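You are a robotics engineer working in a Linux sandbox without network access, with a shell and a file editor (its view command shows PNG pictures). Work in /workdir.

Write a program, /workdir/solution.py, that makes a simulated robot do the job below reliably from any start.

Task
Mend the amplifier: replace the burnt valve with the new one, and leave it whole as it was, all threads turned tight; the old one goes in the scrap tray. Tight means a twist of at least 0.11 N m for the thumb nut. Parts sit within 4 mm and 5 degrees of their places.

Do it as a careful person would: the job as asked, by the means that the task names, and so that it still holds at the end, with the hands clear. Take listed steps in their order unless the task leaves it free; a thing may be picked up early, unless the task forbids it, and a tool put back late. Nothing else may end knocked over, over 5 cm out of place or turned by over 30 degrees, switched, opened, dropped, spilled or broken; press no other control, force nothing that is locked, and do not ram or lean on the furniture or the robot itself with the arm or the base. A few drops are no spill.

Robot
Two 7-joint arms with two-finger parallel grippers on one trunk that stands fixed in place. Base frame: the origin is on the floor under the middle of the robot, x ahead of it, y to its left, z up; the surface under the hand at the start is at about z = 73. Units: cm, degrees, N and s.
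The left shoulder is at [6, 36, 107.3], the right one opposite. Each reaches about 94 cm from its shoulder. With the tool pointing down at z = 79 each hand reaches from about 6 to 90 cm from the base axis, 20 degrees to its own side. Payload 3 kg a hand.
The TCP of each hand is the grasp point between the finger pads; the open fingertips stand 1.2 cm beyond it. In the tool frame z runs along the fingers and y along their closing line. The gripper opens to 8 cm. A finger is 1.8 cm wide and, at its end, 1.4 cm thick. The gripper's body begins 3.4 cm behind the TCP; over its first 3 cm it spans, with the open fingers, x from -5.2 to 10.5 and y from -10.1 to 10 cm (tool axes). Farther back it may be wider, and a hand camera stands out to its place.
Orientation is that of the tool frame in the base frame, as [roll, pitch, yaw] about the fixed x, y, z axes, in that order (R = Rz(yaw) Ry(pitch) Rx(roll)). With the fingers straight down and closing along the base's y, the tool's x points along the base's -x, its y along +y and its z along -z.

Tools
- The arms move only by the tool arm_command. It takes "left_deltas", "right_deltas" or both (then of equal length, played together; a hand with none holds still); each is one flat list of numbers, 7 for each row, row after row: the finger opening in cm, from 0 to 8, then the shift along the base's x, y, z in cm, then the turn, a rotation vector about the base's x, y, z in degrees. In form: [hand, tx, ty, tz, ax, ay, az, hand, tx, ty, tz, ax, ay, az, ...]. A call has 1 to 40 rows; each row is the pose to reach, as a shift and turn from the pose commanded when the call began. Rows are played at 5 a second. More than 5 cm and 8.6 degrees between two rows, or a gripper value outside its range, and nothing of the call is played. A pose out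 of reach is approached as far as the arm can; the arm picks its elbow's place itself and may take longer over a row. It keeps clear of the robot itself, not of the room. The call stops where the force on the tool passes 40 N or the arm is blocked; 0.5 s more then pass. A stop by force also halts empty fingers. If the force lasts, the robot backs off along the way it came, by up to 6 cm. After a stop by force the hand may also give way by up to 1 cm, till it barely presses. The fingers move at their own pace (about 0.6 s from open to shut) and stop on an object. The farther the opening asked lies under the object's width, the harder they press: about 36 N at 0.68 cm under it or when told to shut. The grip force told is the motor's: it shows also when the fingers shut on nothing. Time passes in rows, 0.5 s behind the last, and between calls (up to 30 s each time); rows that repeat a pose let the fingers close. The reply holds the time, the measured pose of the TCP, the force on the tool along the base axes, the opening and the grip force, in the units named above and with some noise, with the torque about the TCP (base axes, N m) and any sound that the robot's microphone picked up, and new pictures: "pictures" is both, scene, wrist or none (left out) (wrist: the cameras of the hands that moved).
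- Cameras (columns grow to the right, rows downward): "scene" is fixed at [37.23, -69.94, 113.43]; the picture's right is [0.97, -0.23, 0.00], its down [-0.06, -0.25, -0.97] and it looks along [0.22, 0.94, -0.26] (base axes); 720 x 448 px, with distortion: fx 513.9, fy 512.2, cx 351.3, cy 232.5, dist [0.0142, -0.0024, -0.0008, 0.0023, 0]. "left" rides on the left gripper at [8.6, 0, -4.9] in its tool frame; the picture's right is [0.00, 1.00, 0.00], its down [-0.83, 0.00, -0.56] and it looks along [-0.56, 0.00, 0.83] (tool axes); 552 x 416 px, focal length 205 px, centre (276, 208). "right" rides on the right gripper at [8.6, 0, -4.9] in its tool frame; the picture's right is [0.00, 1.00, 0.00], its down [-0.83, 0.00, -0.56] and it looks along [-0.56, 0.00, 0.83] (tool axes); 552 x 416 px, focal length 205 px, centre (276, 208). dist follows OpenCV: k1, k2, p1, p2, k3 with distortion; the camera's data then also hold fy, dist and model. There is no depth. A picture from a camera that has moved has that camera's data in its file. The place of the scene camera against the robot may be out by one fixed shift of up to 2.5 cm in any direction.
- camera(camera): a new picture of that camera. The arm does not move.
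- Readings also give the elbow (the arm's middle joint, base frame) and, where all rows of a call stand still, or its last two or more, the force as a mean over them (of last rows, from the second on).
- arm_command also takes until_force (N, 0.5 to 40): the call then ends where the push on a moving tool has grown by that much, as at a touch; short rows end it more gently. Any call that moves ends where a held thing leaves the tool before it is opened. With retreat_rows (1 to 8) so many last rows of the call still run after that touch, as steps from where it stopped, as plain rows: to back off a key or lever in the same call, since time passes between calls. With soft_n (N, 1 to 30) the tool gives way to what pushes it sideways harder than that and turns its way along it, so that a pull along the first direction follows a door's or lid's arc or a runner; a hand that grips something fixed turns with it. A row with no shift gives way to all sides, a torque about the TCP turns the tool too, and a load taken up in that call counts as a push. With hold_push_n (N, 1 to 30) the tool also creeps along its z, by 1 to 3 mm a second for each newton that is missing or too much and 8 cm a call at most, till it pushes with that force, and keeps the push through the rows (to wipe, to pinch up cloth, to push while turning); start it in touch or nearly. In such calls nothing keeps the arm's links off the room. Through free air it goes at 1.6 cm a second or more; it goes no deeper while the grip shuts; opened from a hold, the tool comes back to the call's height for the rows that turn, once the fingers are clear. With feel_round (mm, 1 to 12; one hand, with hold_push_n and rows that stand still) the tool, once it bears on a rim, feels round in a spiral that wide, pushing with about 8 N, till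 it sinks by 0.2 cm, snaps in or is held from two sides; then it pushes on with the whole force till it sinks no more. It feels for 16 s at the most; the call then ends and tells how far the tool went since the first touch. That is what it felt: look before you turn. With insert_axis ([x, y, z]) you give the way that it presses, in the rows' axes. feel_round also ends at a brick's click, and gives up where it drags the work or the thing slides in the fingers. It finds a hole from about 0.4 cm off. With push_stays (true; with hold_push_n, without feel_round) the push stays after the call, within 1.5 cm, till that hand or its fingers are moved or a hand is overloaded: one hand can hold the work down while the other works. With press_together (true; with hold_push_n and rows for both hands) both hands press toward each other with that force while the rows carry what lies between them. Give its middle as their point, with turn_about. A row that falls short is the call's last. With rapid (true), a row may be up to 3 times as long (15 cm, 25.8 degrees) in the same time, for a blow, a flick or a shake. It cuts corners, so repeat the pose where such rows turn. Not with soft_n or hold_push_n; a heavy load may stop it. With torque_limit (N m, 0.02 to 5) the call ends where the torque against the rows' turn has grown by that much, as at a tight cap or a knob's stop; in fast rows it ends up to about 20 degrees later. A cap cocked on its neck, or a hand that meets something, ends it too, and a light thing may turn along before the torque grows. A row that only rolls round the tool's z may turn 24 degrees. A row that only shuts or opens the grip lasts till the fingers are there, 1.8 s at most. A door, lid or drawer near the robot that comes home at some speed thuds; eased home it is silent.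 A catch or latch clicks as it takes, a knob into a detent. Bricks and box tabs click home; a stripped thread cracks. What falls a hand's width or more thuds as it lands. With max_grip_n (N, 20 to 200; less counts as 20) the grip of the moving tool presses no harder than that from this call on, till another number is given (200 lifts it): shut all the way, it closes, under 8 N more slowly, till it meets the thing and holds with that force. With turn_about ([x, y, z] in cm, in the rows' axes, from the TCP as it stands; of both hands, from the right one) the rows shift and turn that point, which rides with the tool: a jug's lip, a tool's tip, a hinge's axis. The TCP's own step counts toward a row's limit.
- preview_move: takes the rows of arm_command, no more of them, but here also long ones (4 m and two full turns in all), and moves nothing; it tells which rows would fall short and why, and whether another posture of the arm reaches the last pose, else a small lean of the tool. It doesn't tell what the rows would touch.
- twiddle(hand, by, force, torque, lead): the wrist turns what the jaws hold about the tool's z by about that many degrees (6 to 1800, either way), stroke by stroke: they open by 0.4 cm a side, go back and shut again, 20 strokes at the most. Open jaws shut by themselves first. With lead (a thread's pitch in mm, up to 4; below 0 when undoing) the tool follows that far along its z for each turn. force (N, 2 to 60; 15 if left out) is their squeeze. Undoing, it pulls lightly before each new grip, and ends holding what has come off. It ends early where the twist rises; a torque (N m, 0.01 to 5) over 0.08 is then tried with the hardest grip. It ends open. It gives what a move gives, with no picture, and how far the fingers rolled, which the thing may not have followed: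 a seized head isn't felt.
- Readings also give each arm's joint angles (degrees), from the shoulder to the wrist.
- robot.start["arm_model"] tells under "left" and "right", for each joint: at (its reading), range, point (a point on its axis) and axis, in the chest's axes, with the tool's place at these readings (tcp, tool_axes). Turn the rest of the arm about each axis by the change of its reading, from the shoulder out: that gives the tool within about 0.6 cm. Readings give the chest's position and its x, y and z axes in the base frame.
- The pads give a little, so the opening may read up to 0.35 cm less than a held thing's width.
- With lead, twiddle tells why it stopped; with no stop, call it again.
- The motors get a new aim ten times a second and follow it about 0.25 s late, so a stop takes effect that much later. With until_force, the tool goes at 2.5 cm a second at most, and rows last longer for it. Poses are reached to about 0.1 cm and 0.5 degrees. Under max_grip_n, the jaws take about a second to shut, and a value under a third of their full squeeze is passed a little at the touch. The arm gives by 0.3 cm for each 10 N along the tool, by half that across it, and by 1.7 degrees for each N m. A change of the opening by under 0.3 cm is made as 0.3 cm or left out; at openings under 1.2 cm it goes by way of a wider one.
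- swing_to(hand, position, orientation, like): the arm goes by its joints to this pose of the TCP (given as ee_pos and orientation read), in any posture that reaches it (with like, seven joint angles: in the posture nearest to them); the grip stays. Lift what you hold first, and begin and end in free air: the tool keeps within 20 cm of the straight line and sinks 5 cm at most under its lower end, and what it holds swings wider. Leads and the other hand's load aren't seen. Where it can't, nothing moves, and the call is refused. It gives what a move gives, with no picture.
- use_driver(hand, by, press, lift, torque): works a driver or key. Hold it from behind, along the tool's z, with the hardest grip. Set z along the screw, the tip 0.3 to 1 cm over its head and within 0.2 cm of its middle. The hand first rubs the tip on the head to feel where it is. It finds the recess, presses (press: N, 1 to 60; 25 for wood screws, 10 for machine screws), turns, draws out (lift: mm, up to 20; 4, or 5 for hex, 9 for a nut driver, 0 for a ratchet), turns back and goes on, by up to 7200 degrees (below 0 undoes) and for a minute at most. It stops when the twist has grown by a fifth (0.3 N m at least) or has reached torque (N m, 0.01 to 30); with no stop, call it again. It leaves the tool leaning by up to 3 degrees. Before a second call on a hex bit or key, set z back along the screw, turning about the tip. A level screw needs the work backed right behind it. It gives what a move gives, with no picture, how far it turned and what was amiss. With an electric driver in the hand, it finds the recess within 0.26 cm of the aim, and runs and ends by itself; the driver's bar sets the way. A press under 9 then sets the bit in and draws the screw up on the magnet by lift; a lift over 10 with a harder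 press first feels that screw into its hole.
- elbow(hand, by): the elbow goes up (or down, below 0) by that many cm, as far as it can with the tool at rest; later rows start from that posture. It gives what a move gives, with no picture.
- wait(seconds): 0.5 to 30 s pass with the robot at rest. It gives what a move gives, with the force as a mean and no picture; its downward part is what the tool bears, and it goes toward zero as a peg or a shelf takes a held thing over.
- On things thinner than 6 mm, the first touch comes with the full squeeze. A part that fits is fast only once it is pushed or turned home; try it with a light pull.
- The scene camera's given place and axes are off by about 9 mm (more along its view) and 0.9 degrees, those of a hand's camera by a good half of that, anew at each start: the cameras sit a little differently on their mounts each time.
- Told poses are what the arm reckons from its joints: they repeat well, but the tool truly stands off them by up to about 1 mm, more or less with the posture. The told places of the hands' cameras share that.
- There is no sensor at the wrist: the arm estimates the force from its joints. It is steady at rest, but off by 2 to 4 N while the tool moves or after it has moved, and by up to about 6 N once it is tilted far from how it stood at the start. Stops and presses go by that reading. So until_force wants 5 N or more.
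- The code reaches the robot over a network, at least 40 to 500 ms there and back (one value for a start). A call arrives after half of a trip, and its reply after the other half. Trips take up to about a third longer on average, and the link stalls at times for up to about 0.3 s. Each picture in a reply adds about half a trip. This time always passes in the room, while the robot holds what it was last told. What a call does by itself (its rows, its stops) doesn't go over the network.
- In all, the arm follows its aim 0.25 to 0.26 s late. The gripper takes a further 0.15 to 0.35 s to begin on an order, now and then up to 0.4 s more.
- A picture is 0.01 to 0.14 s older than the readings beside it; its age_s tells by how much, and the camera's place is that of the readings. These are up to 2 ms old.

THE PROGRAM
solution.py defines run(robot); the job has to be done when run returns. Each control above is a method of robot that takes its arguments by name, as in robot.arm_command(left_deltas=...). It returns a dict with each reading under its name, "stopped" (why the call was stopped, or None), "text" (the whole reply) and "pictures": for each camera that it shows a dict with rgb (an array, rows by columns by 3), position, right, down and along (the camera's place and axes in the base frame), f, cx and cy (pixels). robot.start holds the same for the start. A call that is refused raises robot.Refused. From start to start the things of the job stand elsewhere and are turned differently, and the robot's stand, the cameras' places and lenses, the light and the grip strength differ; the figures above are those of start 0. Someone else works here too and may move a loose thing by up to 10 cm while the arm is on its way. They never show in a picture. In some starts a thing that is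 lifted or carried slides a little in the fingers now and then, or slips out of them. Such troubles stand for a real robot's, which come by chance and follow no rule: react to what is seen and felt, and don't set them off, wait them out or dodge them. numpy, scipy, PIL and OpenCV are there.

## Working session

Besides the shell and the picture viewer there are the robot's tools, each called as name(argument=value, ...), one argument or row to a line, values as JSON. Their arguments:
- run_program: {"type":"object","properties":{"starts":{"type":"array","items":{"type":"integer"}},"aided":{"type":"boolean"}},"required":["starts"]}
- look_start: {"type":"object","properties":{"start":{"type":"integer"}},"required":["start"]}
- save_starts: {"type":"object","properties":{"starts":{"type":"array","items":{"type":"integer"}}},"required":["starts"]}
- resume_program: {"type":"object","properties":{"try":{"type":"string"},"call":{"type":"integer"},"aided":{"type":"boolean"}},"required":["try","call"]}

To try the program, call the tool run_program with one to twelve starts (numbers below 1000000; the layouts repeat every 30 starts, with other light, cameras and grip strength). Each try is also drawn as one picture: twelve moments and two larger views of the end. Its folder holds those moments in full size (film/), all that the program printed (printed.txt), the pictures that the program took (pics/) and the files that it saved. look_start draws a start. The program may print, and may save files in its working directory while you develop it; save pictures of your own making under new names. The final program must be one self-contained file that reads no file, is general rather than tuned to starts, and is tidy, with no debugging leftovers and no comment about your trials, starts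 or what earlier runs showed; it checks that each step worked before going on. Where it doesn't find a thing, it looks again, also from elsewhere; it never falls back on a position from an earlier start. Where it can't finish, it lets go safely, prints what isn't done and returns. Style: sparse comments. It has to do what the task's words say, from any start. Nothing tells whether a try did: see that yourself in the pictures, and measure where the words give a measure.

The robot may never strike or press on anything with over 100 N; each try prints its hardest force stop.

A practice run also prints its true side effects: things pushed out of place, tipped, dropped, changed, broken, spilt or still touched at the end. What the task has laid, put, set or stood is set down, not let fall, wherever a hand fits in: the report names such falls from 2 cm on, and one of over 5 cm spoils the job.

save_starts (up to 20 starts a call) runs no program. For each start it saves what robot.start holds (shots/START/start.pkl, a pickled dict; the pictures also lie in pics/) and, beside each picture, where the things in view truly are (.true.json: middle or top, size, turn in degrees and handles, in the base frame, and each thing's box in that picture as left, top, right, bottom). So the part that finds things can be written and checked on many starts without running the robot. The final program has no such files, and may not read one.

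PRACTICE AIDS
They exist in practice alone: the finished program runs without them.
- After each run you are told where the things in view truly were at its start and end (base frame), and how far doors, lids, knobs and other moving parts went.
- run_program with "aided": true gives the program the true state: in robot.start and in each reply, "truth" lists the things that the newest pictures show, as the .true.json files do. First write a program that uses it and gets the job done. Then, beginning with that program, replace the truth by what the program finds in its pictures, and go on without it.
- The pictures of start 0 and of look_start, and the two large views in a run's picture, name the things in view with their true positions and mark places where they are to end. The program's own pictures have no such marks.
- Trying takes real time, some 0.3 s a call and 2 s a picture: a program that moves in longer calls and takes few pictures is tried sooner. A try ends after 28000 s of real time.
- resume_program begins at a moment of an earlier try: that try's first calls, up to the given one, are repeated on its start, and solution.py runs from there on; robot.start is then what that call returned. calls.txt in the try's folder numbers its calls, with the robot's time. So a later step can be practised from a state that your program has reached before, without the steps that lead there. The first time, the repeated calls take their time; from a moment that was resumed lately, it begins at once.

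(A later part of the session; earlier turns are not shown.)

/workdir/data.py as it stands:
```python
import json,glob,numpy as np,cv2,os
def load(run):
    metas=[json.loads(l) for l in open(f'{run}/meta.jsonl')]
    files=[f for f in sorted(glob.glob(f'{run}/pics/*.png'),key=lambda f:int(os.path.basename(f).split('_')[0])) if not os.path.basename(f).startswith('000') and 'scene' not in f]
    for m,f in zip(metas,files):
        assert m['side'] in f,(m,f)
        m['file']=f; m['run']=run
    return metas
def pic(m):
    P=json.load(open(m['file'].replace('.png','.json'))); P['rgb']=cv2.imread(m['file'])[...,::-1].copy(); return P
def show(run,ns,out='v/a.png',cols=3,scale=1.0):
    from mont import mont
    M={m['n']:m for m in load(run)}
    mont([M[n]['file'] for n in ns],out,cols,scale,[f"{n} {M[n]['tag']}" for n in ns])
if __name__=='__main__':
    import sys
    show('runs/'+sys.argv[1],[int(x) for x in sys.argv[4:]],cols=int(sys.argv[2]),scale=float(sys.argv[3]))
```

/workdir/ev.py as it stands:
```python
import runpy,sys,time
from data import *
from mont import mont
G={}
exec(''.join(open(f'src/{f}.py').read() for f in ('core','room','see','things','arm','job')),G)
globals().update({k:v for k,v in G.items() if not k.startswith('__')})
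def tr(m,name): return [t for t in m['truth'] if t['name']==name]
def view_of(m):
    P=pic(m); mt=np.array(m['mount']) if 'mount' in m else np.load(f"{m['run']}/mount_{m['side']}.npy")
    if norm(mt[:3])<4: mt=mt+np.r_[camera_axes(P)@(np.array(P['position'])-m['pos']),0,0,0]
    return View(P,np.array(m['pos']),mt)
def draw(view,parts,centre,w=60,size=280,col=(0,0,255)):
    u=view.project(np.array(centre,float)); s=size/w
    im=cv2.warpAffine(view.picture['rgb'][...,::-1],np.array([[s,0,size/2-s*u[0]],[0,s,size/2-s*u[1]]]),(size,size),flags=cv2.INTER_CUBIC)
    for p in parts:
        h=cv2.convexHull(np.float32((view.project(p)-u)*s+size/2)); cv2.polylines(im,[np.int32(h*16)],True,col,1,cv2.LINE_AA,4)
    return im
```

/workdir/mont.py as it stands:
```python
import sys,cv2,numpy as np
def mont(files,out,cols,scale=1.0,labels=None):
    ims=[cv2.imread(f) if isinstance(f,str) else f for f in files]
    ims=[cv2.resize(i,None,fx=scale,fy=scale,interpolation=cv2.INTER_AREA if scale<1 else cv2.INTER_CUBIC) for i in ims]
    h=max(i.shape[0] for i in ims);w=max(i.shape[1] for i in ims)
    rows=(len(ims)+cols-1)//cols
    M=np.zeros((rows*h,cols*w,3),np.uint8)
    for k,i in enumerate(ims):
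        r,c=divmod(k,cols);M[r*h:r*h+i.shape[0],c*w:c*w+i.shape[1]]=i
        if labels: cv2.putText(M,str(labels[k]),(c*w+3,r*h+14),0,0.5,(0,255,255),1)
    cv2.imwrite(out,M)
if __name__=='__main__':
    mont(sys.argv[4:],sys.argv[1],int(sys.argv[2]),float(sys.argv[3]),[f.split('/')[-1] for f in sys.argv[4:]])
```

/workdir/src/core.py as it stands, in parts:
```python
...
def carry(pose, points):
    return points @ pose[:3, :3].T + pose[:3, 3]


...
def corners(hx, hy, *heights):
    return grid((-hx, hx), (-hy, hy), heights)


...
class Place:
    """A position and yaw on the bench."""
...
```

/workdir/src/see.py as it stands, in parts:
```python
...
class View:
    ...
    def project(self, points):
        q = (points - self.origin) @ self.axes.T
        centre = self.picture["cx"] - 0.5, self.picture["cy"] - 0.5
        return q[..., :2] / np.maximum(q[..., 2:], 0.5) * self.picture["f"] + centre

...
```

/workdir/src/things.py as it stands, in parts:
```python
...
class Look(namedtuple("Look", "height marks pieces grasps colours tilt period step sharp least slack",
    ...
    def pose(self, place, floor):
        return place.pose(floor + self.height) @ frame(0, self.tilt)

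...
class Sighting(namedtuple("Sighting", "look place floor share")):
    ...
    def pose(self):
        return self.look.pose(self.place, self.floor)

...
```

View /workdir/v/a.png

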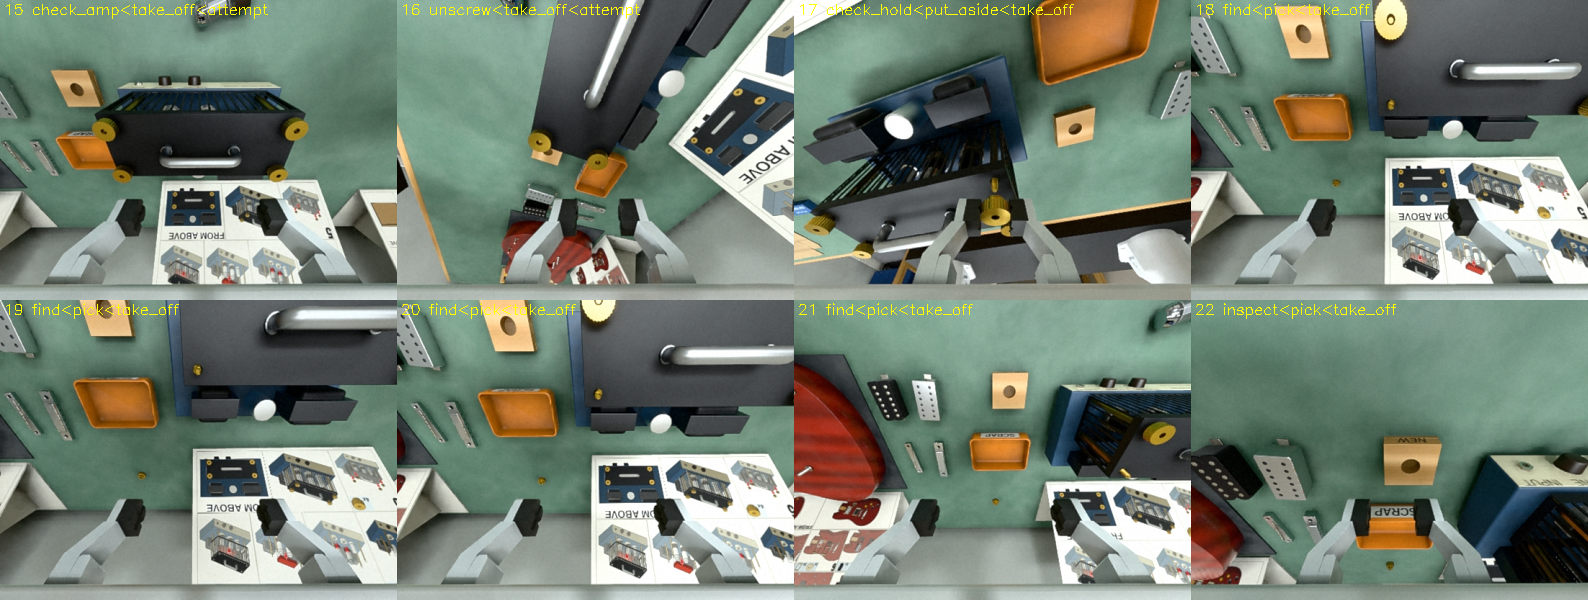

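```bash
cd /workdir
cat > t29.py <<'E'
from ev import *
import glob
ims=[]
for run,n in (('028_start8',36),('028_start8',67),('028_start8',83),('028_start7',36),('028_start7',66),('028_start4',36)):
    M={m['n']:m for m in load('runs/'+run)}; m=M[n]; v=view_of(m)
    t=tr(m,'valve cage')[0]; P=Place(t['centre'],t['yaw']).pose(t['foot_top_z'][1]-3.0)
    im=v.picture['rgb'][...,::-1].copy()
    cv2.polylines(im,[np.int32(cv2.convexHull(np.float32(v.project(carry(P,corners(10,4,0)))))*16)],True,(0,0,255),1,cv2.LINE_AA,4)
    ims.append(im)
cv2.imwrite('v/a.png',np.vstack([np.hstack(ims[:3]),np.hstack(ims[3:])]))
E
python3 t29.py
```

```text
(no output)
```

View /workdir/v/a.png

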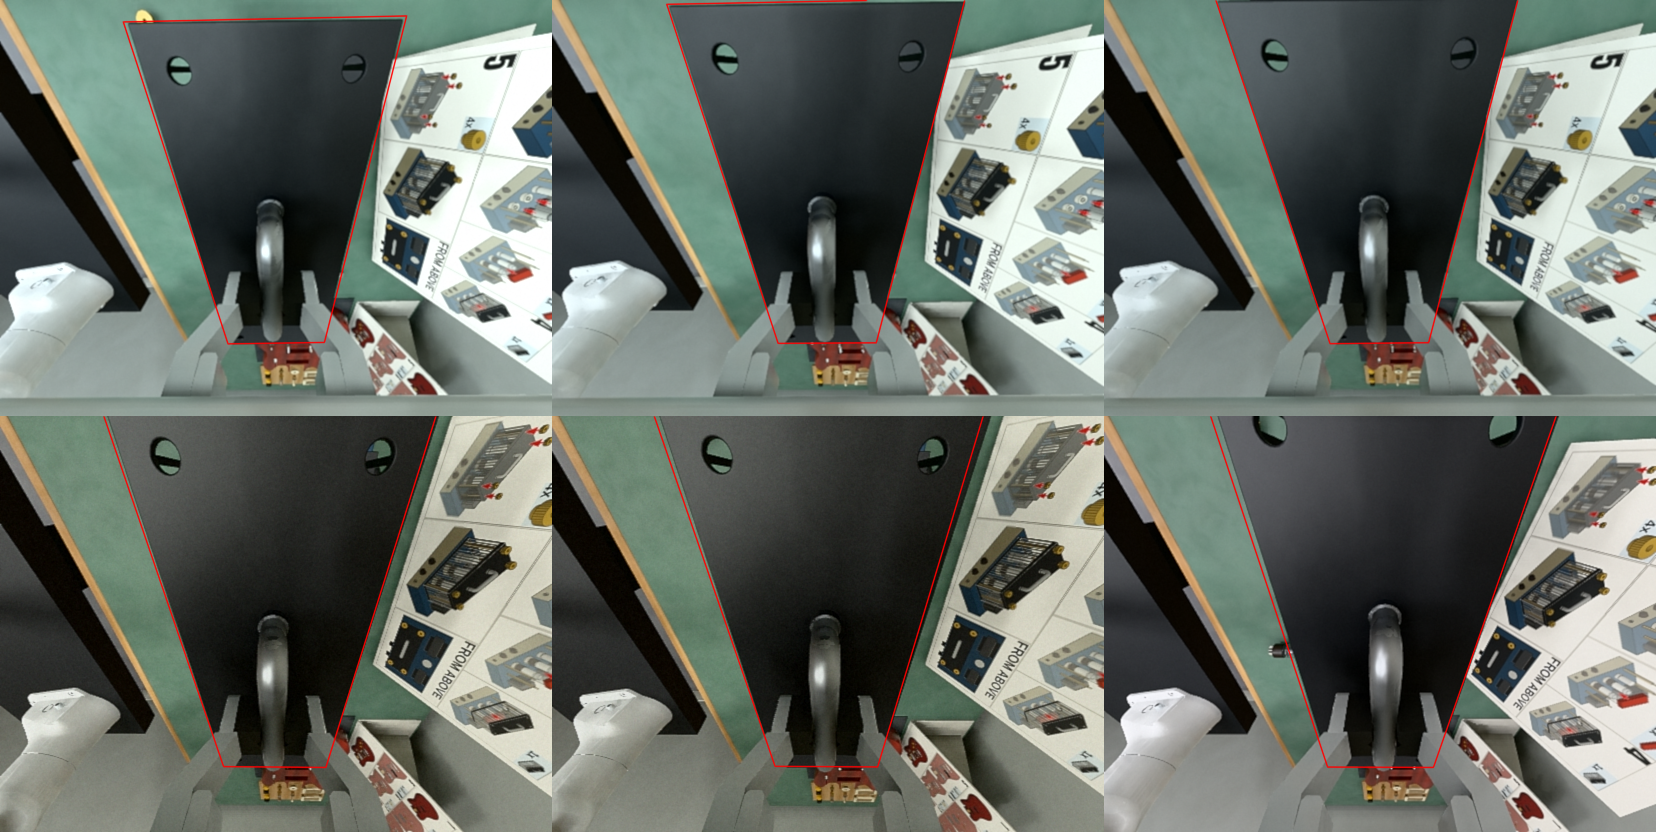

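```bash
cd /workdir && wc -l src/*.py && cat src/core.py src/room.py
```

```text
  205 src/aided.py
  185 src/arm.py
  109 src/core.py
  113 src/dev.py
  563 src/job.py
   55 src/room.py
  184 src/see.py
  262 src/things.py
 1676 total
"""Replace the amplifier's burnt valve: strip it, swap the valve, rebuild it. Lengths in cm, angles in degrees."""
from collections import namedtuple
from itertools import product
from operator import attrgetter

import cv2
import numpy as np
from numpy.linalg import inv, norm
from scipy.optimize import least_squares
from scipy.spatial.transform import Rotation

BENCH, CHASSIS, PLATE, ABOVE = 73.0, 79.3, 88.9, 96.0
X, Y, UP = np.eye(3)


class Setback(Exception):
    """A step went wrong and may be tried again."""


# Geometry

def spin(axis, degrees):
    return Rotation.from_rotvec(np.radians(degrees) * np.asarray(axis, float)).as_matrix()


def upright(yaw):
    """Fingers down; at yaw 0 they close along y and the camera is on the robot's side."""
    return spin(UP, yaw) @ np.diag([-1.0, 1.0, -1.0])


def heading(v):
    return float(np.degrees(np.arctan2(v[1], v[0])))


def wrap(angle, period=360):
    return (angle + period / 2) % period - period / 2


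def level(point, z):
    return np.array([point[0], point[1], z], float)


def apart(a, b):
    return float(np.hypot(a[0] - b[0], a[1] - b[1]))


def frame(pos, rot=np.eye(3)):
    pose = np.eye(4)
    pose[:3, :3], pose[:3, 3] = rot, pos
    return pose


def split(pose):
    return pose[:3, 3], pose[:3, :3]


def carry(pose, points):
    return points @ pose[:3, :3].T + pose[:3, 3]


def differ(a, b, cm, degrees):
    shift, turn = split(inv(a) @ b)
    return norm(shift) > cm or Rotation.from_matrix(turn).magnitude() > np.radians(degrees)


def grid(xs, ys, zs):
    return np.stack(np.meshgrid(xs, ys, zs, indexing="ij"), -1).reshape(-1, 3).astype(float)


def circle(radius, *heights, n=24):
    a = np.linspace(0, 2 * np.pi, n, endpoint=False)
    return np.vstack([np.column_stack([radius * np.cos(a), radius * np.sin(a), np.full(n, z)]) for z in heights])


def corners(hx, hy, *heights):
    return grid((-hx, hx), (-hy, hy), heights)


def border(hx, hy, z):
    along = np.linspace(-0.8, 0.8, 4)
    return np.vstack([grid(hx * along, (-hy, hy), [z]), grid((-hx, hx), hy * along, [z])])


def slab(xs, ys, z):
    return grid(*(np.linspace(lo, hi, int((hi - lo) / 0.7) + 2) for lo, hi in (xs, ys)), [z])


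def around(centres, *points):
    return (centres[:, None] + np.vstack(points)).reshape(-1, 3)


class Place:
    """A position and yaw on the bench."""

    def __init__(self, xy, yaw=0.0):
        self.xy, self.yaw = np.array(xy[:2], float), float(yaw)

    @classmethod
    def of(cls, pose):
        return cls(pose[:2, 3], heading(pose[:, 0]))

    def pose(self, z=0.0):
        return frame(level(self.xy, z), spin(UP, self.yaw))

    def at(self, dx=0.0, dy=0.0, z=0.0):
        return carry(self.pose(), np.array([dx, dy, z]))

    def local(self, points):
        return carry(inv(self.pose()), points)


# Room for the hand

HAND = np.vstack([slab((-3.1, 3.1), (-10.2, 10.2), -3.4), slab((-3.1, 3.1), (-10.2, 10.2), -9.0),
                  slab((-5.2, -3.1), (-2, 2), -4.5), slab((3.1, 11), (-1.6, 1.6), -4.2),
                  *(slab((-5.5, 5.5), (-5.5, 5.5), z)[::3] for z in (-12, -18, -24))])


def hand(opening):
    finger = np.vstack([slab((-0.9, 0.9), (opening / 2, opening / 2 + thick), z)
                        for z, thick in ((1.2, 1.4), (-0.8, 1.5), (-1.8, 2.0), (-2.8, 2.5))])
    return np.vstack([HAND, finger, finger * [1, -1, 1]])


def clearance(obstacles, points):
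    if points[:, 2].min() < BENCH:
        return -1.0
    return min((obstacle.distance(points).min() for obstacle in obstacles), default=np.inf)


class Block:
    """An upright box that stands on the bench."""

    def __init__(self, place, xs, ys, top):
        self.place, self.top = place, top
        self.mid, self.half = np.mean([xs, ys], 1), np.ptp([xs, ys], axis=1) / 2

    def distance(self, points):
        p = self.place.local(points)
        out = np.column_stack([np.abs(p[:, :2] - self.mid) - self.half, p[:, 2] - self.top])
        return norm(np.maximum(out, 0), axis=1) + np.minimum(out.max(1), 0)


class Clutter:
    """All that a view does not show as bare bench: surely in the way up to LOW, and perhaps up to TOP."""
    CELL, CELLS, LOW, TOP = 0.15, 400, BENCH + 1.9, BENCH + 3.3

    def __init__(self, view, but=()):
        bare = np.float32(view.classes["bench"])
        for piece in but:
            hull = np.int32(cv2.convexHull(np.float32(view.project(piece))).round())
            cv2.fillConvexPoly(bare, hull, 1)
            cv2.polylines(bare, [hull], True, 1, 5)
        span = self.CELL * (np.arange(self.CELLS) - self.CELLS / 2)
        cells = level(view.origin, BENCH) + grid(span, span, [0])
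        free = np.uint8(view.sample(bare, view.project(cells)) > 0.5).reshape(self.CELLS, -1)
        free = cv2.morphologyEx(free, cv2.MORPH_CLOSE, np.ones((3, 3), np.uint8))
        self.corner = cells[0, :2]
        self.room = cv2.distanceTransform(np.pad(free[1:-1, 1:-1], 1), cv2.DIST_L2, 5) * self.CELL

    def distance(self, points):
        i, j = np.clip(((points[:, :2] - self.corner) / self.CELL).round().astype(int), 0, self.CELLS - 1).T
        z = points[:, 2]
        return np.maximum(np.hypot(self.room[i, j], np.maximum(z - self.TOP, 0)), 0.2 * (z > self.LOW))
```

```bash
cd /workdir && cat src/see.py src/things.py
```

```text
# Pictures

def ramp(value, low, high):
    return np.clip((value - low) / (high - low), 0, 1)


def camera_axes(picture):
    return np.array([picture[name] for name in ("right", "down", "along")], float)


class View:
    """A hand camera's picture, balanced on the bench's colour and sorted into colour classes."""

    def __init__(self, picture, tcp, mount):
        self.picture, self.tcp = picture, tcp
        self.remount(mount)
        rgb = cv2.GaussianBlur(picture["rgb"].astype(np.float32), (0, 0), 0.6)
        hue, sat, _ = cv2.split(cv2.cvtColor(rgb, cv2.COLOR_RGB2HSV))
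        green = (hue > 95) & (hue < 190) & (sat > 0.11) & (sat < 0.45)
        if green.mean() > 0.05:
            rgb *= np.float32([104, 132, 116]) / np.median(rgb[green], 0)
        self.rgb = rgb
        hue, sat, val = cv2.split(cv2.cvtColor(rgb, cv2.COLOR_RGB2HSV))

        def hues(low, high, soft):
            return ramp(np.abs(wrap(hue - (low + high) / 2)), (high - low) / 2 + soft, (high - low) / 2)

        warm, chroma = (rgb[..., 0] + 4) / (rgb[..., 1] + 4), sat * val
        grey = ramp(rgb[..., 1] - rgb[..., 0], 0.13 * val + 3, 0.07 * val + 2) * ramp(sat, 0.4, 0.25)
        glare = hues(25, 60, 8) * ramp(sat, 0.08, 0.16) * ramp(val, 190, 220)
        self.classes = {
            "bench": (hues(115 - 33 * ramp(val, 100, 70), 170, 12) * ramp(sat, 0.09, 0.14)
                      * ramp(chroma, 8, 14) * ramp(chroma, 56, 46)),
            "brass": np.maximum(glare, hues(40, 60, 5) * ramp(sat, 0.28, 0.42) * ramp(val, 45, 100)),
            "olive": np.maximum(glare, hues(37, 68, 8) * ramp(sat, 0.2, 0.55) * ramp(val, 20, 50)),
            "orange": hues(18, 34, 5) * ramp(sat, 0.55, 0.65) * ramp(val, 60, 90),
            "red": hues(-8, 12, 6) * ramp(sat, 0.45, 0.6) * ramp(val, 70, 110),
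            "blue": hues(200, 230, 10) * ramp(sat, 0.25, 0.35),
            "brown": ramp(warm, 0.95, 1.08) * ramp(val, 130, 95) * ramp(chroma, 55, 40),
            "dark": ramp(val, 115, 85) * np.maximum(grey, ramp(val, 45, 30)),
            "grey": grey * ramp(val, 45, 70),
            "light": grey * ramp(val, 90, 130),
        }
        self.classes["other"] = 1 - self.classes["bench"]
        self.classes["black"] = np.maximum(self.classes["dark"], self.classes["brown"])
        self.limits = np.array(rgb.shape[1::-1]) - 1

    def remount(self, mount):
        """Place the camera by its mounting: its lever from the TCP and the error of its axes."""
        axes = camera_axes(self.picture)
        self.origin = self.tcp + mount[:3] @ axes
        self.axes = Rotation.from_rotvec(mount[3:], degrees=True).as_matrix() @ axes

    def project(self, points):
        q = (points - self.origin) @ self.axes.T
        centre = self.picture["cx"] - 0.5, self.picture["cy"] - 0.5
        return q[..., :2] / np.maximum(q[..., 2:], 0.5) * self.picture["f"] + centre

    def inside(self, pixels, margin=2):
        return ((pixels >= margin) & (pixels <= self.limits - margin)).all(-1)

    def cut_off(self, points):
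        """Disregard the picture from these points down."""
        self.limits[1] = self.project(points)[:, 1].min()
        return self

    def sample(self, image, pixels):
        flat = pixels.reshape(-1, 2).astype(np.float32)
        rows = np.resize(flat, (len(flat) // 1024 + 1, 1024, 2))
        out = cv2.remap(np.float32(image), rows, None, cv2.INTER_LINEAR)
        return out.reshape(-1, *image.shape[2:])[:len(flat)].reshape(pixels.shape[:-1] + image.shape[2:])

    def shows(self, name, points):
        return self.sample(self.classes[name], self.project(points))


def likeness(view, marks, centres, yaw):
    """How well the marks (class, weight, points) of a thing match the view, at most 1, for each centre."""
    total = sum(weight * view.shows(name, centres[:, None] + points @ spin(UP, yaw).T).mean(1)
                for name, weight, points in marks)
    return total / sum(weight for _, weight, _ in marks if weight > 0)


def search(view, marks, centre, radius, step, yaws, allowed=None):
    """The best matching place around a centre, and its likeness."""
    centre, turn = np.array(centre, float), abs(yaws[1] - yaws[0]) if len(yaws) > 1 else 0
    for _ in range(3):
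        spread = step * np.arange(-np.ceil(radius / step), np.ceil(radius / step) + 1)
        centres = centre + grid(spread, spread, [0])
        if allowed:
            centres, allowed = centres[allowed(centres)], None
            if not len(centres):
                return Place(centre), 0.0
        scores = np.array([likeness(view, marks, centres, yaw) for yaw in yaws])
        i, j = np.unravel_index(scores.argmax(), scores.shape)
        centre, yaw = centres[j], yaws[i]
        radius, step, turn = step, step / 2.5, turn / 2.5
        yaws = yaw + turn * np.arange(-2, 3) if turn else [yaw]
    return Place(centre, yaw), float(scores.max())


def outline(view, pieces):
    """Samples along the pieces' outlines: the piece, two point numbers and a share between them."""
    samples, first = [], 0
    for k, piece in enumerate(pieces):
        pixels = view.project(piece)
        hull = cv2.convexHull(np.float32(pixels), returnPoints=False)[:, 0]
        for a, b in zip(hull, np.roll(hull, -1)):
            n = int(min(norm(pixels[b] - pixels[a]), 400) / 4) + 1
            samples += [(k, first + a, first + b, (j + 0.5) / n) for j in range(n)]
        first += len(piece)
    samples = np.array(samples)
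    return (*samples[:, :3].astype(int).T, samples[:, 3:])


def colour_edges(view, pixels, colours):
    """Where along each row of pixels its colour class ends, and how clearly."""
    profile = np.zeros(pixels.shape[:2])
    for colour in set(colours) - {""}:
        profile[colours == colour] = view.sample(view.classes[colour], pixels[colours == colour])
    inner = np.cumsum(profile - 0.5, 1)
    best = inner.argmax(1)
    peak = inner.max(1)
    return best, ramp(np.minimum(peak, peak - inner[:, -1]), 1, 5)


def sharp_edges(view, pixels):
    """Where along each row of pixels the picture changes most, and how clearly."""
    profile = view.sample(view.rgb, pixels)
    change = norm(profile[:, :-12] - profile[:, 12:], axis=2)
    best = change.argmax(1)
    return best + 6, ramp(change.max(1), 6, 25) * (best > 0) * (best < change.shape[1] - 1)


def fit(view, shape, start, leeway, colours=(), sharp=True):
    """Adjust the numbers of shape(numbers) till its outlines lie on edges; also gives the share that does."""
    numbers = start = np.array(start, float)
    scale = view.picture["f"] / norm(np.vstack(shape(start)).mean(0) - view.origin)
    stages = [(2 + cm * scale, True) for cm in (0.8, 0.6, 0.4) if colours] + [(px, False) for px in (2.75, 2.25) if sharp]
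    for reach, by_colour in stages:
        piece, a, b, share = outline(view, shape(numbers))
        pixels = view.project(np.vstack(shape(numbers)))
        side = pixels[b] - pixels[a]
        spots = pixels[a] + share * side
        normals = side[:, ::-1] * [1, -1] / (norm(side, axis=1, keepdims=True) + 1e-9)
        offsets = np.arange(-reach, reach + 0.01, 0.125)
        across = spots[:, None] + offsets[:, None] * normals[:, None]
        best, clear = colour_edges(view, across, np.array(colours)[piece]) if by_colour else sharp_edges(view, across)
        seen = view.inside(spots, reach)
        edges, weight = spots + offsets[best, None] * normals, clear * seen

        def misses(trial):
            pixels = view.project(np.vstack(shape(trial)))
            off = ((pixels[a] + share * (pixels[b] - pixels[a]) - edges) * normals).sum(1)
            return np.concatenate([weight * off, 0.3 * (trial - start) / leeway])

        solved = least_squares(misses, numbers, loss="soft_l1" if by_colour else "cauchy", f_scale=reach / 5, x_scale=leeway)
        numbers = solved.x
    return numbers, float((weight * (np.abs(solved.fun[:len(a)]) < 0.4 * reach)).sum() / max(seen.sum(), 8))


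class Patch:
    """The part of a view that shows a small brass thing, to be compared with drawings of it."""
    SIZE = 48

    def __init__(self, view, centre):
        pixels = view.project(centre + np.vstack([circle(1.45, 0), circle(1.0, -1, 1)]))
        self.view, self.corner, self.scale = view, pixels.min(0), self.SIZE / np.ptp(pixels, axis=0)
        pixels = self.corner + grid(range(self.SIZE), range(self.SIZE), [0])[:, 1::-1] / self.scale
        metal, light = view.sample(view.classes["olive"], pixels), np.log(view.sample(view.rgb.max(2), pixels) + 8)
        light = np.clip(light - np.median(light[metal >= min(0.5, metal.max())]), -1.2, 0.5)
        self.features = np.array([metal, 1.3 * light * view.sample(view.classes["other"], pixels)])
        self.features -= self.features.mean(1, keepdims=True)

    def agreement(self, faces):
        """The share of the patch's variation that is explained by giving each visible face one colour."""
        drawing = np.zeros((self.SIZE, self.SIZE), np.uint8)
        for k in np.argsort([0.001 * k - norm(face.mean(0) - self.view.origin) for k, face in enumerate(faces)]):
            hull = cv2.convexHull(np.float32((self.view.project(faces[k]) - self.corner) * self.scale))
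            cv2.fillConvexPoly(drawing, np.int32(16 * hull), int(k) + 1, shift=4)
        sums = np.array([np.bincount(drawing.ravel(), feature) for feature in self.features])
        return (sums ** 2 / np.maximum(np.bincount(drawing.ravel()), 1)).sum() / ((self.features ** 2).sum() + 1e-9)


# The things of the job

STUDS = corners(2.8, 8.8, 0)
SOCKETS = (-4.6, 1.2)
CHASSIS_MARKS = [("blue", 0.5, grid((-4, -1, 2, 5), (-11.6, 11.6), [CHASSIS])),
                 ("bench", -0.6, grid((-5, 0, 5), (-11, 0, 11), [CHASSIS]))]
CAGED_AMP = CHASSIS_MARKS + [("dark", 0.7, grid((-3, -2, 2, 3), (-6, -3, 0, 3, 6), [PLATE]))]
WHOLE_AMP = CAGED_AMP + [("brass", 1, around(STUDS, circle(0.5, 90.2, n=5)))]
OPEN_AMP = CHASSIS_MARKS + [("blue", 0.5, grid((-4.8, -3.8), np.linspace(-11, 11, 8), [CHASSIS])),
                            ("blue", -0.5, grid((-4, -1, 2, 5), (-13.6, 13.6), [CHASSIS])),
                            ("blue", -0.3, grid([-6.8], np.linspace(-11, 11, 8), [CHASSIS]))]
VALVE_CAP = np.vstack([circle(radius, 0) for radius in (0.3, 0.6, 0.9)])
LYING = spin(Y, 90)

SHARE = attrgetter("share")
Grasp = namedtuple("Grasp", "pose opening width cost handy tip askew", defaults=(0.0, False, 0.0, 0.0))


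def stud_marks(nuts, caged):
    """The marks of the four studs, each with its nut or bare."""
    inner, outer = [], []
    for nut in nuts:
        stud = level(nut.seat, 0)
        if nut.fitted:
            inner.append(stud + circle(0.8, 89.5, 90.2, n=12))
            outer.append(stud + circle(1.25, 89.5, 90.2, n=12))
        else:
            inner.append(stud + circle(0.18, 88.9, 89.35, 89.8, n=8))
            outer.append(stud + np.vstack([circle(0.42, 89.4, 89.9, n=8), circle(0.15, 90.15, n=8)]))
        if not caged:
            inner.append(stud + circle(0.3, 83, 85, 87, 88.4, n=8))
            outer.append(stud + circle(0.65, 83, 85, 87, 88.4, n=8))
    return [("olive", 1, np.vstack(inner)), ("olive", -0.5, np.vstack(outer))]


def tray_walls(place):
    return ([Block(place, (-6.25, 6.25), (side * 3.95, side * 4.25), 76.2) for side in (1, -1)]
            + [Block(place, (side * 5.95, side * 6.25), (-4.25, 4.25), 76.2) for side in (1, -1)])


def nut_pixel(view, top):
    """Where the view shows the middle of a nut's top that is expected near this point, or None."""
    if not view.inside(view.project(top), 15):
        return None
    place, alike = search(view, NUT.marks, top - 0.425 * UP, 2.4, 0.2, [0])
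    found, share = fit(view, lambda n: [level(n, top[2]) + circle(n[2], 0)], [*place.xy, 1.0], np.array([0.5, 0.5, 0.1]))
    return view.project(level(found, top[2])) if alike > 0.5 and share > 0.75 else None


class Look(namedtuple("Look", "height marks pieces grasps colours tilt period step sharp least slack",
                      defaults=(None, (), np.eye(3), 180, 0.8, True, (0.6, 0.4), None))):
    """How a thing looks in one way of resting, with its origin `height` above the support."""

    def pose(self, place, floor):
        return place.pose(floor + self.height) @ frame(0, self.tilt)

    def outlines(self, pose):
        return [carry(pose, piece) for piece in self.pieces]

    def refine(self, view, place, floor):
        numbers, share = fit(view, lambda n: self.outlines(self.pose(Place(n, n[2]), floor)), [*place.xy, place.yaw],
                             np.array([0.5, 0.5, 4.0]), self.colours, self.sharp)
        return Sighting(self, Place(numbers, numbers[2] if self.period else 0), floor, share)

    def spot(self, view, centre, radius, floor=BENCH, allowed=None, yaws=None):
        """A sighting within a radius of a centre, or None."""
        yaws, refused = np.arange(0, self.period or 1, 10.0) if yaws is None else yaws, []

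        def open_to(centres):
            ok = allowed(centres) if allowed else np.ones(len(centres), bool)
            for xy in refused:
                ok &= norm(centres[:, :2] - xy, axis=1) > 2
            return ok

        for _ in range(3):
            place, alike = search(view, self.marks, level(centre, floor + self.height), radius, self.step, yaws, open_to)
            if alike < self.least[0]:
                break
            seen = self.refine(view, place, floor) if self.pieces else Sighting(self, place, floor, alike)
            if seen.share > self.least[1] and apart(seen.place.xy, place.xy) < 2:
                return seen
            refused.append(place.xy)
        return None

    def held(self, view, pose):
        """The pose of the thing near the one expected between the fingers, or None."""
        def shifted(n):
            return start @ frame(n[:3], Rotation.from_rotvec(n[3:], degrees=True).as_matrix())

        best, most = None, 0.45
        for dx, dz, tilt in sorted(product((0, -0.3, 0.3, -0.6, 0.6), (0, -0.3, -0.6, 0.3), (0, -12, 12)), key=norm):
            start = frame(dz * UP) @ pose @ frame(dx * X, spin(Y, tilt))
            numbers, share = fit(view, lambda n: self.outlines(shifted(n)), np.zeros(6),
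                                 np.array([0.5, 0.1, 0.5, 1, 5, 1]), self.colours)
            if share > most:
                best, most = shifted(numbers), share
            if most > 0.72:
                break
        return best


class Sighting(namedtuple("Sighting", "look place floor share")):
    @property
    def pose(self):
        return self.look.pose(self.place, self.floor)

    @property
    def pos(self):
        return self.pose[:3, 3]

    def again(self, view):
        """The same thing as another view shows it, or None if it has gone from here."""
        look, here = self.look, self.place.pose(self.pos[2])
        marks = [(name, weight, points[view.inside(view.project(carry(here, points)))])
                 for name, weight, points in look.marks]
        place, alike = search(view, [mark for mark in marks if len(mark[2])] or look.marks, self.pos, 0.8, look.step,
                              self.place.yaw + np.array([-5, 0, 5] if look.period and look.pieces else [0]))
        if alike < look.least[0]:
            return None
        if not look.pieces:
            return self if apart(place.xy, self.pos) < 0.8 else None
        fits = (look.refine(view, start, self.floor) for start in (place, self.place))
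        return max((seen for seen in fits if seen.share > 0.75 * look.least[1]
                    and not differ(seen.pose, self.pose, 1.0, 15)), key=SHARE, default=None)

    def hand_pose(self, grasp):
        return self.place.pose(self.floor) @ grasp.pose


def resting_nut(views, rough):
    """The way of resting and the place that explain a nut's views best."""
    patches = [Patch(view, rough.pos) for view in views]

    def sighting(look, n):
        pose = look.pose(Place(n, n[2]), rough.floor)
        faces = [carry(pose, face) for face in NUT_FACES]
        return Sighting(look, Place(n, n[2]), rough.floor, np.mean([patch.agreement(faces) for patch in patches]))

    def climb(look, yaw):
        ways = np.diag([1, 1, 70.0])[:3 if look.period else 2]
        best = sighting(look, [*rough.place.xy, yaw])
        for step in np.repeat((0.2, 0.1, 0.05), 3):
            here = np.array([*best.place.xy, best.place.yaw])
            best = max(best, *(sighting(look, here + step * way) for way in (*ways, *-ways)), key=SHARE)
        return best

    return max((climb(look, yaw) for look in RESTING_NUTS for yaw in range(0, look.period or 1, 45)), key=SHARE)


def nut_grasps():
    return [Grasp(frame(1.42 * UP, upright(yaw)), 3.0, 1.88, handy=True) for yaw in range(0, 360, 15)]


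def tipping_grasps(height, turn, yaws=(0,)):
    """Leaning grasps from which the wrist turns the nut's top upward, and plain ones to take it out of a corner."""
    grasps = []
    for yaw, (flip, share) in product(yaws, ((0, 0.66), (180, 0.34))):
        for tip in (turn, 0):
            lean = spin(Y, share * tip)
            inward = lean @ [-0.7, 0, 0.7] if tip else UP
            corner = lean @ [0.9 * bool(tip), 0, -1.2]
            pos = height * UP - inward * (height - 0.12) / inward[2] - corner
            pose = frame(0, spin(UP, yaw)) @ frame(pos, lean @ upright(flip))
            grasps.append(Grasp(pose, 3.0, 1.88, 0.6 * (not tip), tip=tip if flip else -tip))
    return grasps


def bar_grasps(z, opening, width):
    return [Grasp(frame([dx, 0, z], upright(flip)), opening, width, 0.3 * bool(dx or flip), not (dx or flip))
            for dx, flip in product((0, -2, 2), (0, 180))]


def valve_grasps():
    """The grasp by the base, then skewed, leaning and fingertip grasps for tight corners."""
    grasps = []
    for along, flip, skew, (roll, back) in product((-2.1, -1, 0, 1, 2, 3), (0, 180), sorted(range(-40, 41, 10), key=abs),
                                                   ((0, 0), (-12, 0.7), (12, 0.7), (0, 1.58))):
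        handy = not grasps
        rot = spin(UP, skew) @ spin(X, roll) @ upright(flip)
        askew = (3.3 + 1.8 * abs(np.sin(np.radians(skew)))) / np.cos(np.radians(skew)) - 3.3
        cost = 0.3 * (not handy) + 0.004 * abs(skew) + 0.02 * abs(along) + 0.3 * back ** 2
        pose = frame([along, 0, 1.55] - back * rot[:, 2], rot)
        grasps.append(Grasp(pose, 4.3 + askew, 2.7 if back > 1 else 3.05, cost, handy, askew=askew))
    return grasps


NUT_BODY = np.vstack([circle(0.98, -0.425, 0.425), circle(0.58, -0.875)])
NUT_FACES = [circle(0.98, -0.425, 0.425), circle(0.55, -0.875, -0.425), circle(0.98, 0.425), circle(0.98, -0.425),
             circle(0.55, -0.875), circle(0.25, 0.425), circle(0.25, -0.875)]
NUT = Look(0.875, [("brass", 1, circle(0.62, 0.425, n=8)), ("brass", -0.6, circle(1.25, 0.425, n=12)),
                   ("brass", -0.15, circle(0, 0.425, n=1))],
           [NUT_BODY, circle(0.24, 0.425), circle(0.98, 0.425)], nut_grasps(),
           period=0, step=0.3, least=(0.4, 0.5), slack=(0.35, 7))
ANY_NUT = Look(0.8, [("olive", 1, circle(0.55, 0, n=10)), ("olive", -0.7, circle(1.6, 0, n=12))], [],
               period=0, step=0.3, least=(0.55, 0))
RESTING_NUTS = [NUT, ANY_NUT._replace(height=0.425, tilt=spin(Y, 180), grasps=tipping_grasps(0.425, 73, range(0, 360, 30))),
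                ANY_NUT._replace(height=1.0, tilt=spin(Y, 53), period=360, grasps=tipping_grasps(1.0, 53)),
                ANY_NUT._replace(height=0.98, tilt=spin(Y, 90), period=360, grasps=tipping_grasps(0.98, 70))]

CAGE = Look(9.7, [("dark", 1, grid(np.linspace(-9.5, 9.5, 8), (-3.5, -1.8, 1.8, 3.5), [0])),
                  ("dark", -0.5, border(10.6, 4.6, 0)), ("light", 0.2, grid((-3, -1.5, 0, 1.5, 3), [0], [2.9]))],
            [corners(10, 4, 0)], bar_grasps(12.2, 4.0, 0.92), ("dark",), least=(0.55, 0.35), slack=(0.25, 1.5))
DAMPER = Look(1.5, [("red", 1, grid(np.linspace(-4.6, 4.6, 6), (-1.6, 0, 1.6), [0])),
                    ("red", -0.7, border(5.6, 2.6, 0))],
              [corners(5, 2, 0, -1.5)], bar_grasps(1.4, 5.5, 3.94), ("red",), least=(0.7, 0.5), slack=(0.2, 2))
TRAY = Look(3.2, [("orange", 1, np.vstack([border(5.8, 3.8, 0), border(5.2, 3.2, 0)])),
                  ("orange", -0.5, border(6.9, 4.9, 0))],
            [np.vstack([corners(6.25, 3.6, 0, -3.1), corners(5.6, 4.25, 0, -3.1)])],
            colours=("orange",), least=(0.4, 0.45))

BESIDE_VALVE = np.vstack([grid((-2.5, -1, 0.5, 2, 3.5), (-2.3, 2.3), [0]), grid((-5.6, 5.6), (-1, 0, 1), [0])])
VALVE = Look(1.55, [("brown", 1, grid((-2.8, -2.1, -1.4), (-1, 0, 1), [0])),
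                    ("grey", 1, grid((0.3, 1.2, 2.1, 3), (-0.7, 0, 0.7), [0])), ("bench", 0.7, BESIDE_VALVE)],
             [circle(1.53, -3.2, -1.0), np.vstack([circle(1.17, -1.0, 3.4), circle(0.6, 4.2)])], valve_grasps(),
             ("brown", "other"), LYING, 360, sharp=False, least=(0.7, 0.36))
BURNT = Look(1.55, [("black", 1, grid((-2.8, -1.6, -0.4, 0.8, 2), (-1, 0, 1), [0])),
                    ("light", 0.7, grid((3.5, 3.9), (-0.6, 0, 0.6), [0])), ("bench", 1, BESIDE_VALVE)],
             [np.vstack([circle(1.53, -3.2, -1.0), circle(1.42, 2.8)]),
              np.vstack([circle(1.42, 3.2), circle(1.0, 4.3)])],
             VALVE.grasps, ("black", "light"), LYING, 360, sharp=False, least=(0.76, 0.56))
STANDING_VALVE = Look(4.4, [], [], [Grasp(frame(6.65 * UP, upright(0)), 4.4, 2.9)])

CAGE_BODY = np.vstack([border(10, 4, -9.7), corners(10, 4, 0, -9.7), grid((-6, -2, 2, 6), [0], [-9.7])])
DAMPER_BODY = np.vstack([border(5, 2, -1.5), corners(5, 2, 0, -1.5)])
VALVE_BODY = np.vstack([circle(1.55, -3.2, -1.0, n=12), circle(1.45, 1.2, 3.5, n=12), circle(0.9, -4.4, 4.4, n=6)])


class Part:
    """A movable thing: the arm that fits it, its seat on the amplifier (x, y, yaw, floor), and where it is."""

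    def __init__(self, name, look, body, arm, seat=None, parking=None, yaws=(0, 45, -45, 90, -90, 135, -135, 180)):
        self.name, self.look, self.body, self.arm = name, look, body, arm
        self.seat, self.parking, self.yaws = seat, parking, yaws
        self.fitted, self.yaw = seat is not None, seat[2] if seat else 0.0
        self.near, self.berth, self.tried = None, None, []

    def spot(self, view, centre, radius, floor=BENCH, allowed=None):
        seen = self.look.spot(view, centre, radius, floor, allowed)
        if seen and self.look.period == 180:
            seen.place.yaw = self.yaw + wrap(seen.place.yaw - self.yaw, 180)
        return seen


class Load:
    """A part in the fingers: its pose in the tool's frame, and the attitude to lay it down in."""

    def __init__(self, part, look, grasp=None):
        self.part, self.look, self.grasp = part, look, grasp or look.grasps[0]
        self.pose = inv(self.grasp.pose) @ look.pose(Place([0, 0]), 0)
        self.attitude = self.grasp.pose[:3, :3] @ spin(Y, self.grasp.tip) @ self.pose[:3, :3]

    def lowest(self, rot):
        return (carry(self.pose, self.part.body) @ rot.T)[:, 2].min()

    def hand_for(self, pose):
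        return split(pose @ inv(self.pose))

    def laid_at(self, place):
        """The part's pose when it is laid on the bench at this place."""
        return place.pose(BENCH - (self.part.body @ self.attitude[2]).min()) @ frame(0, self.attitude)
```

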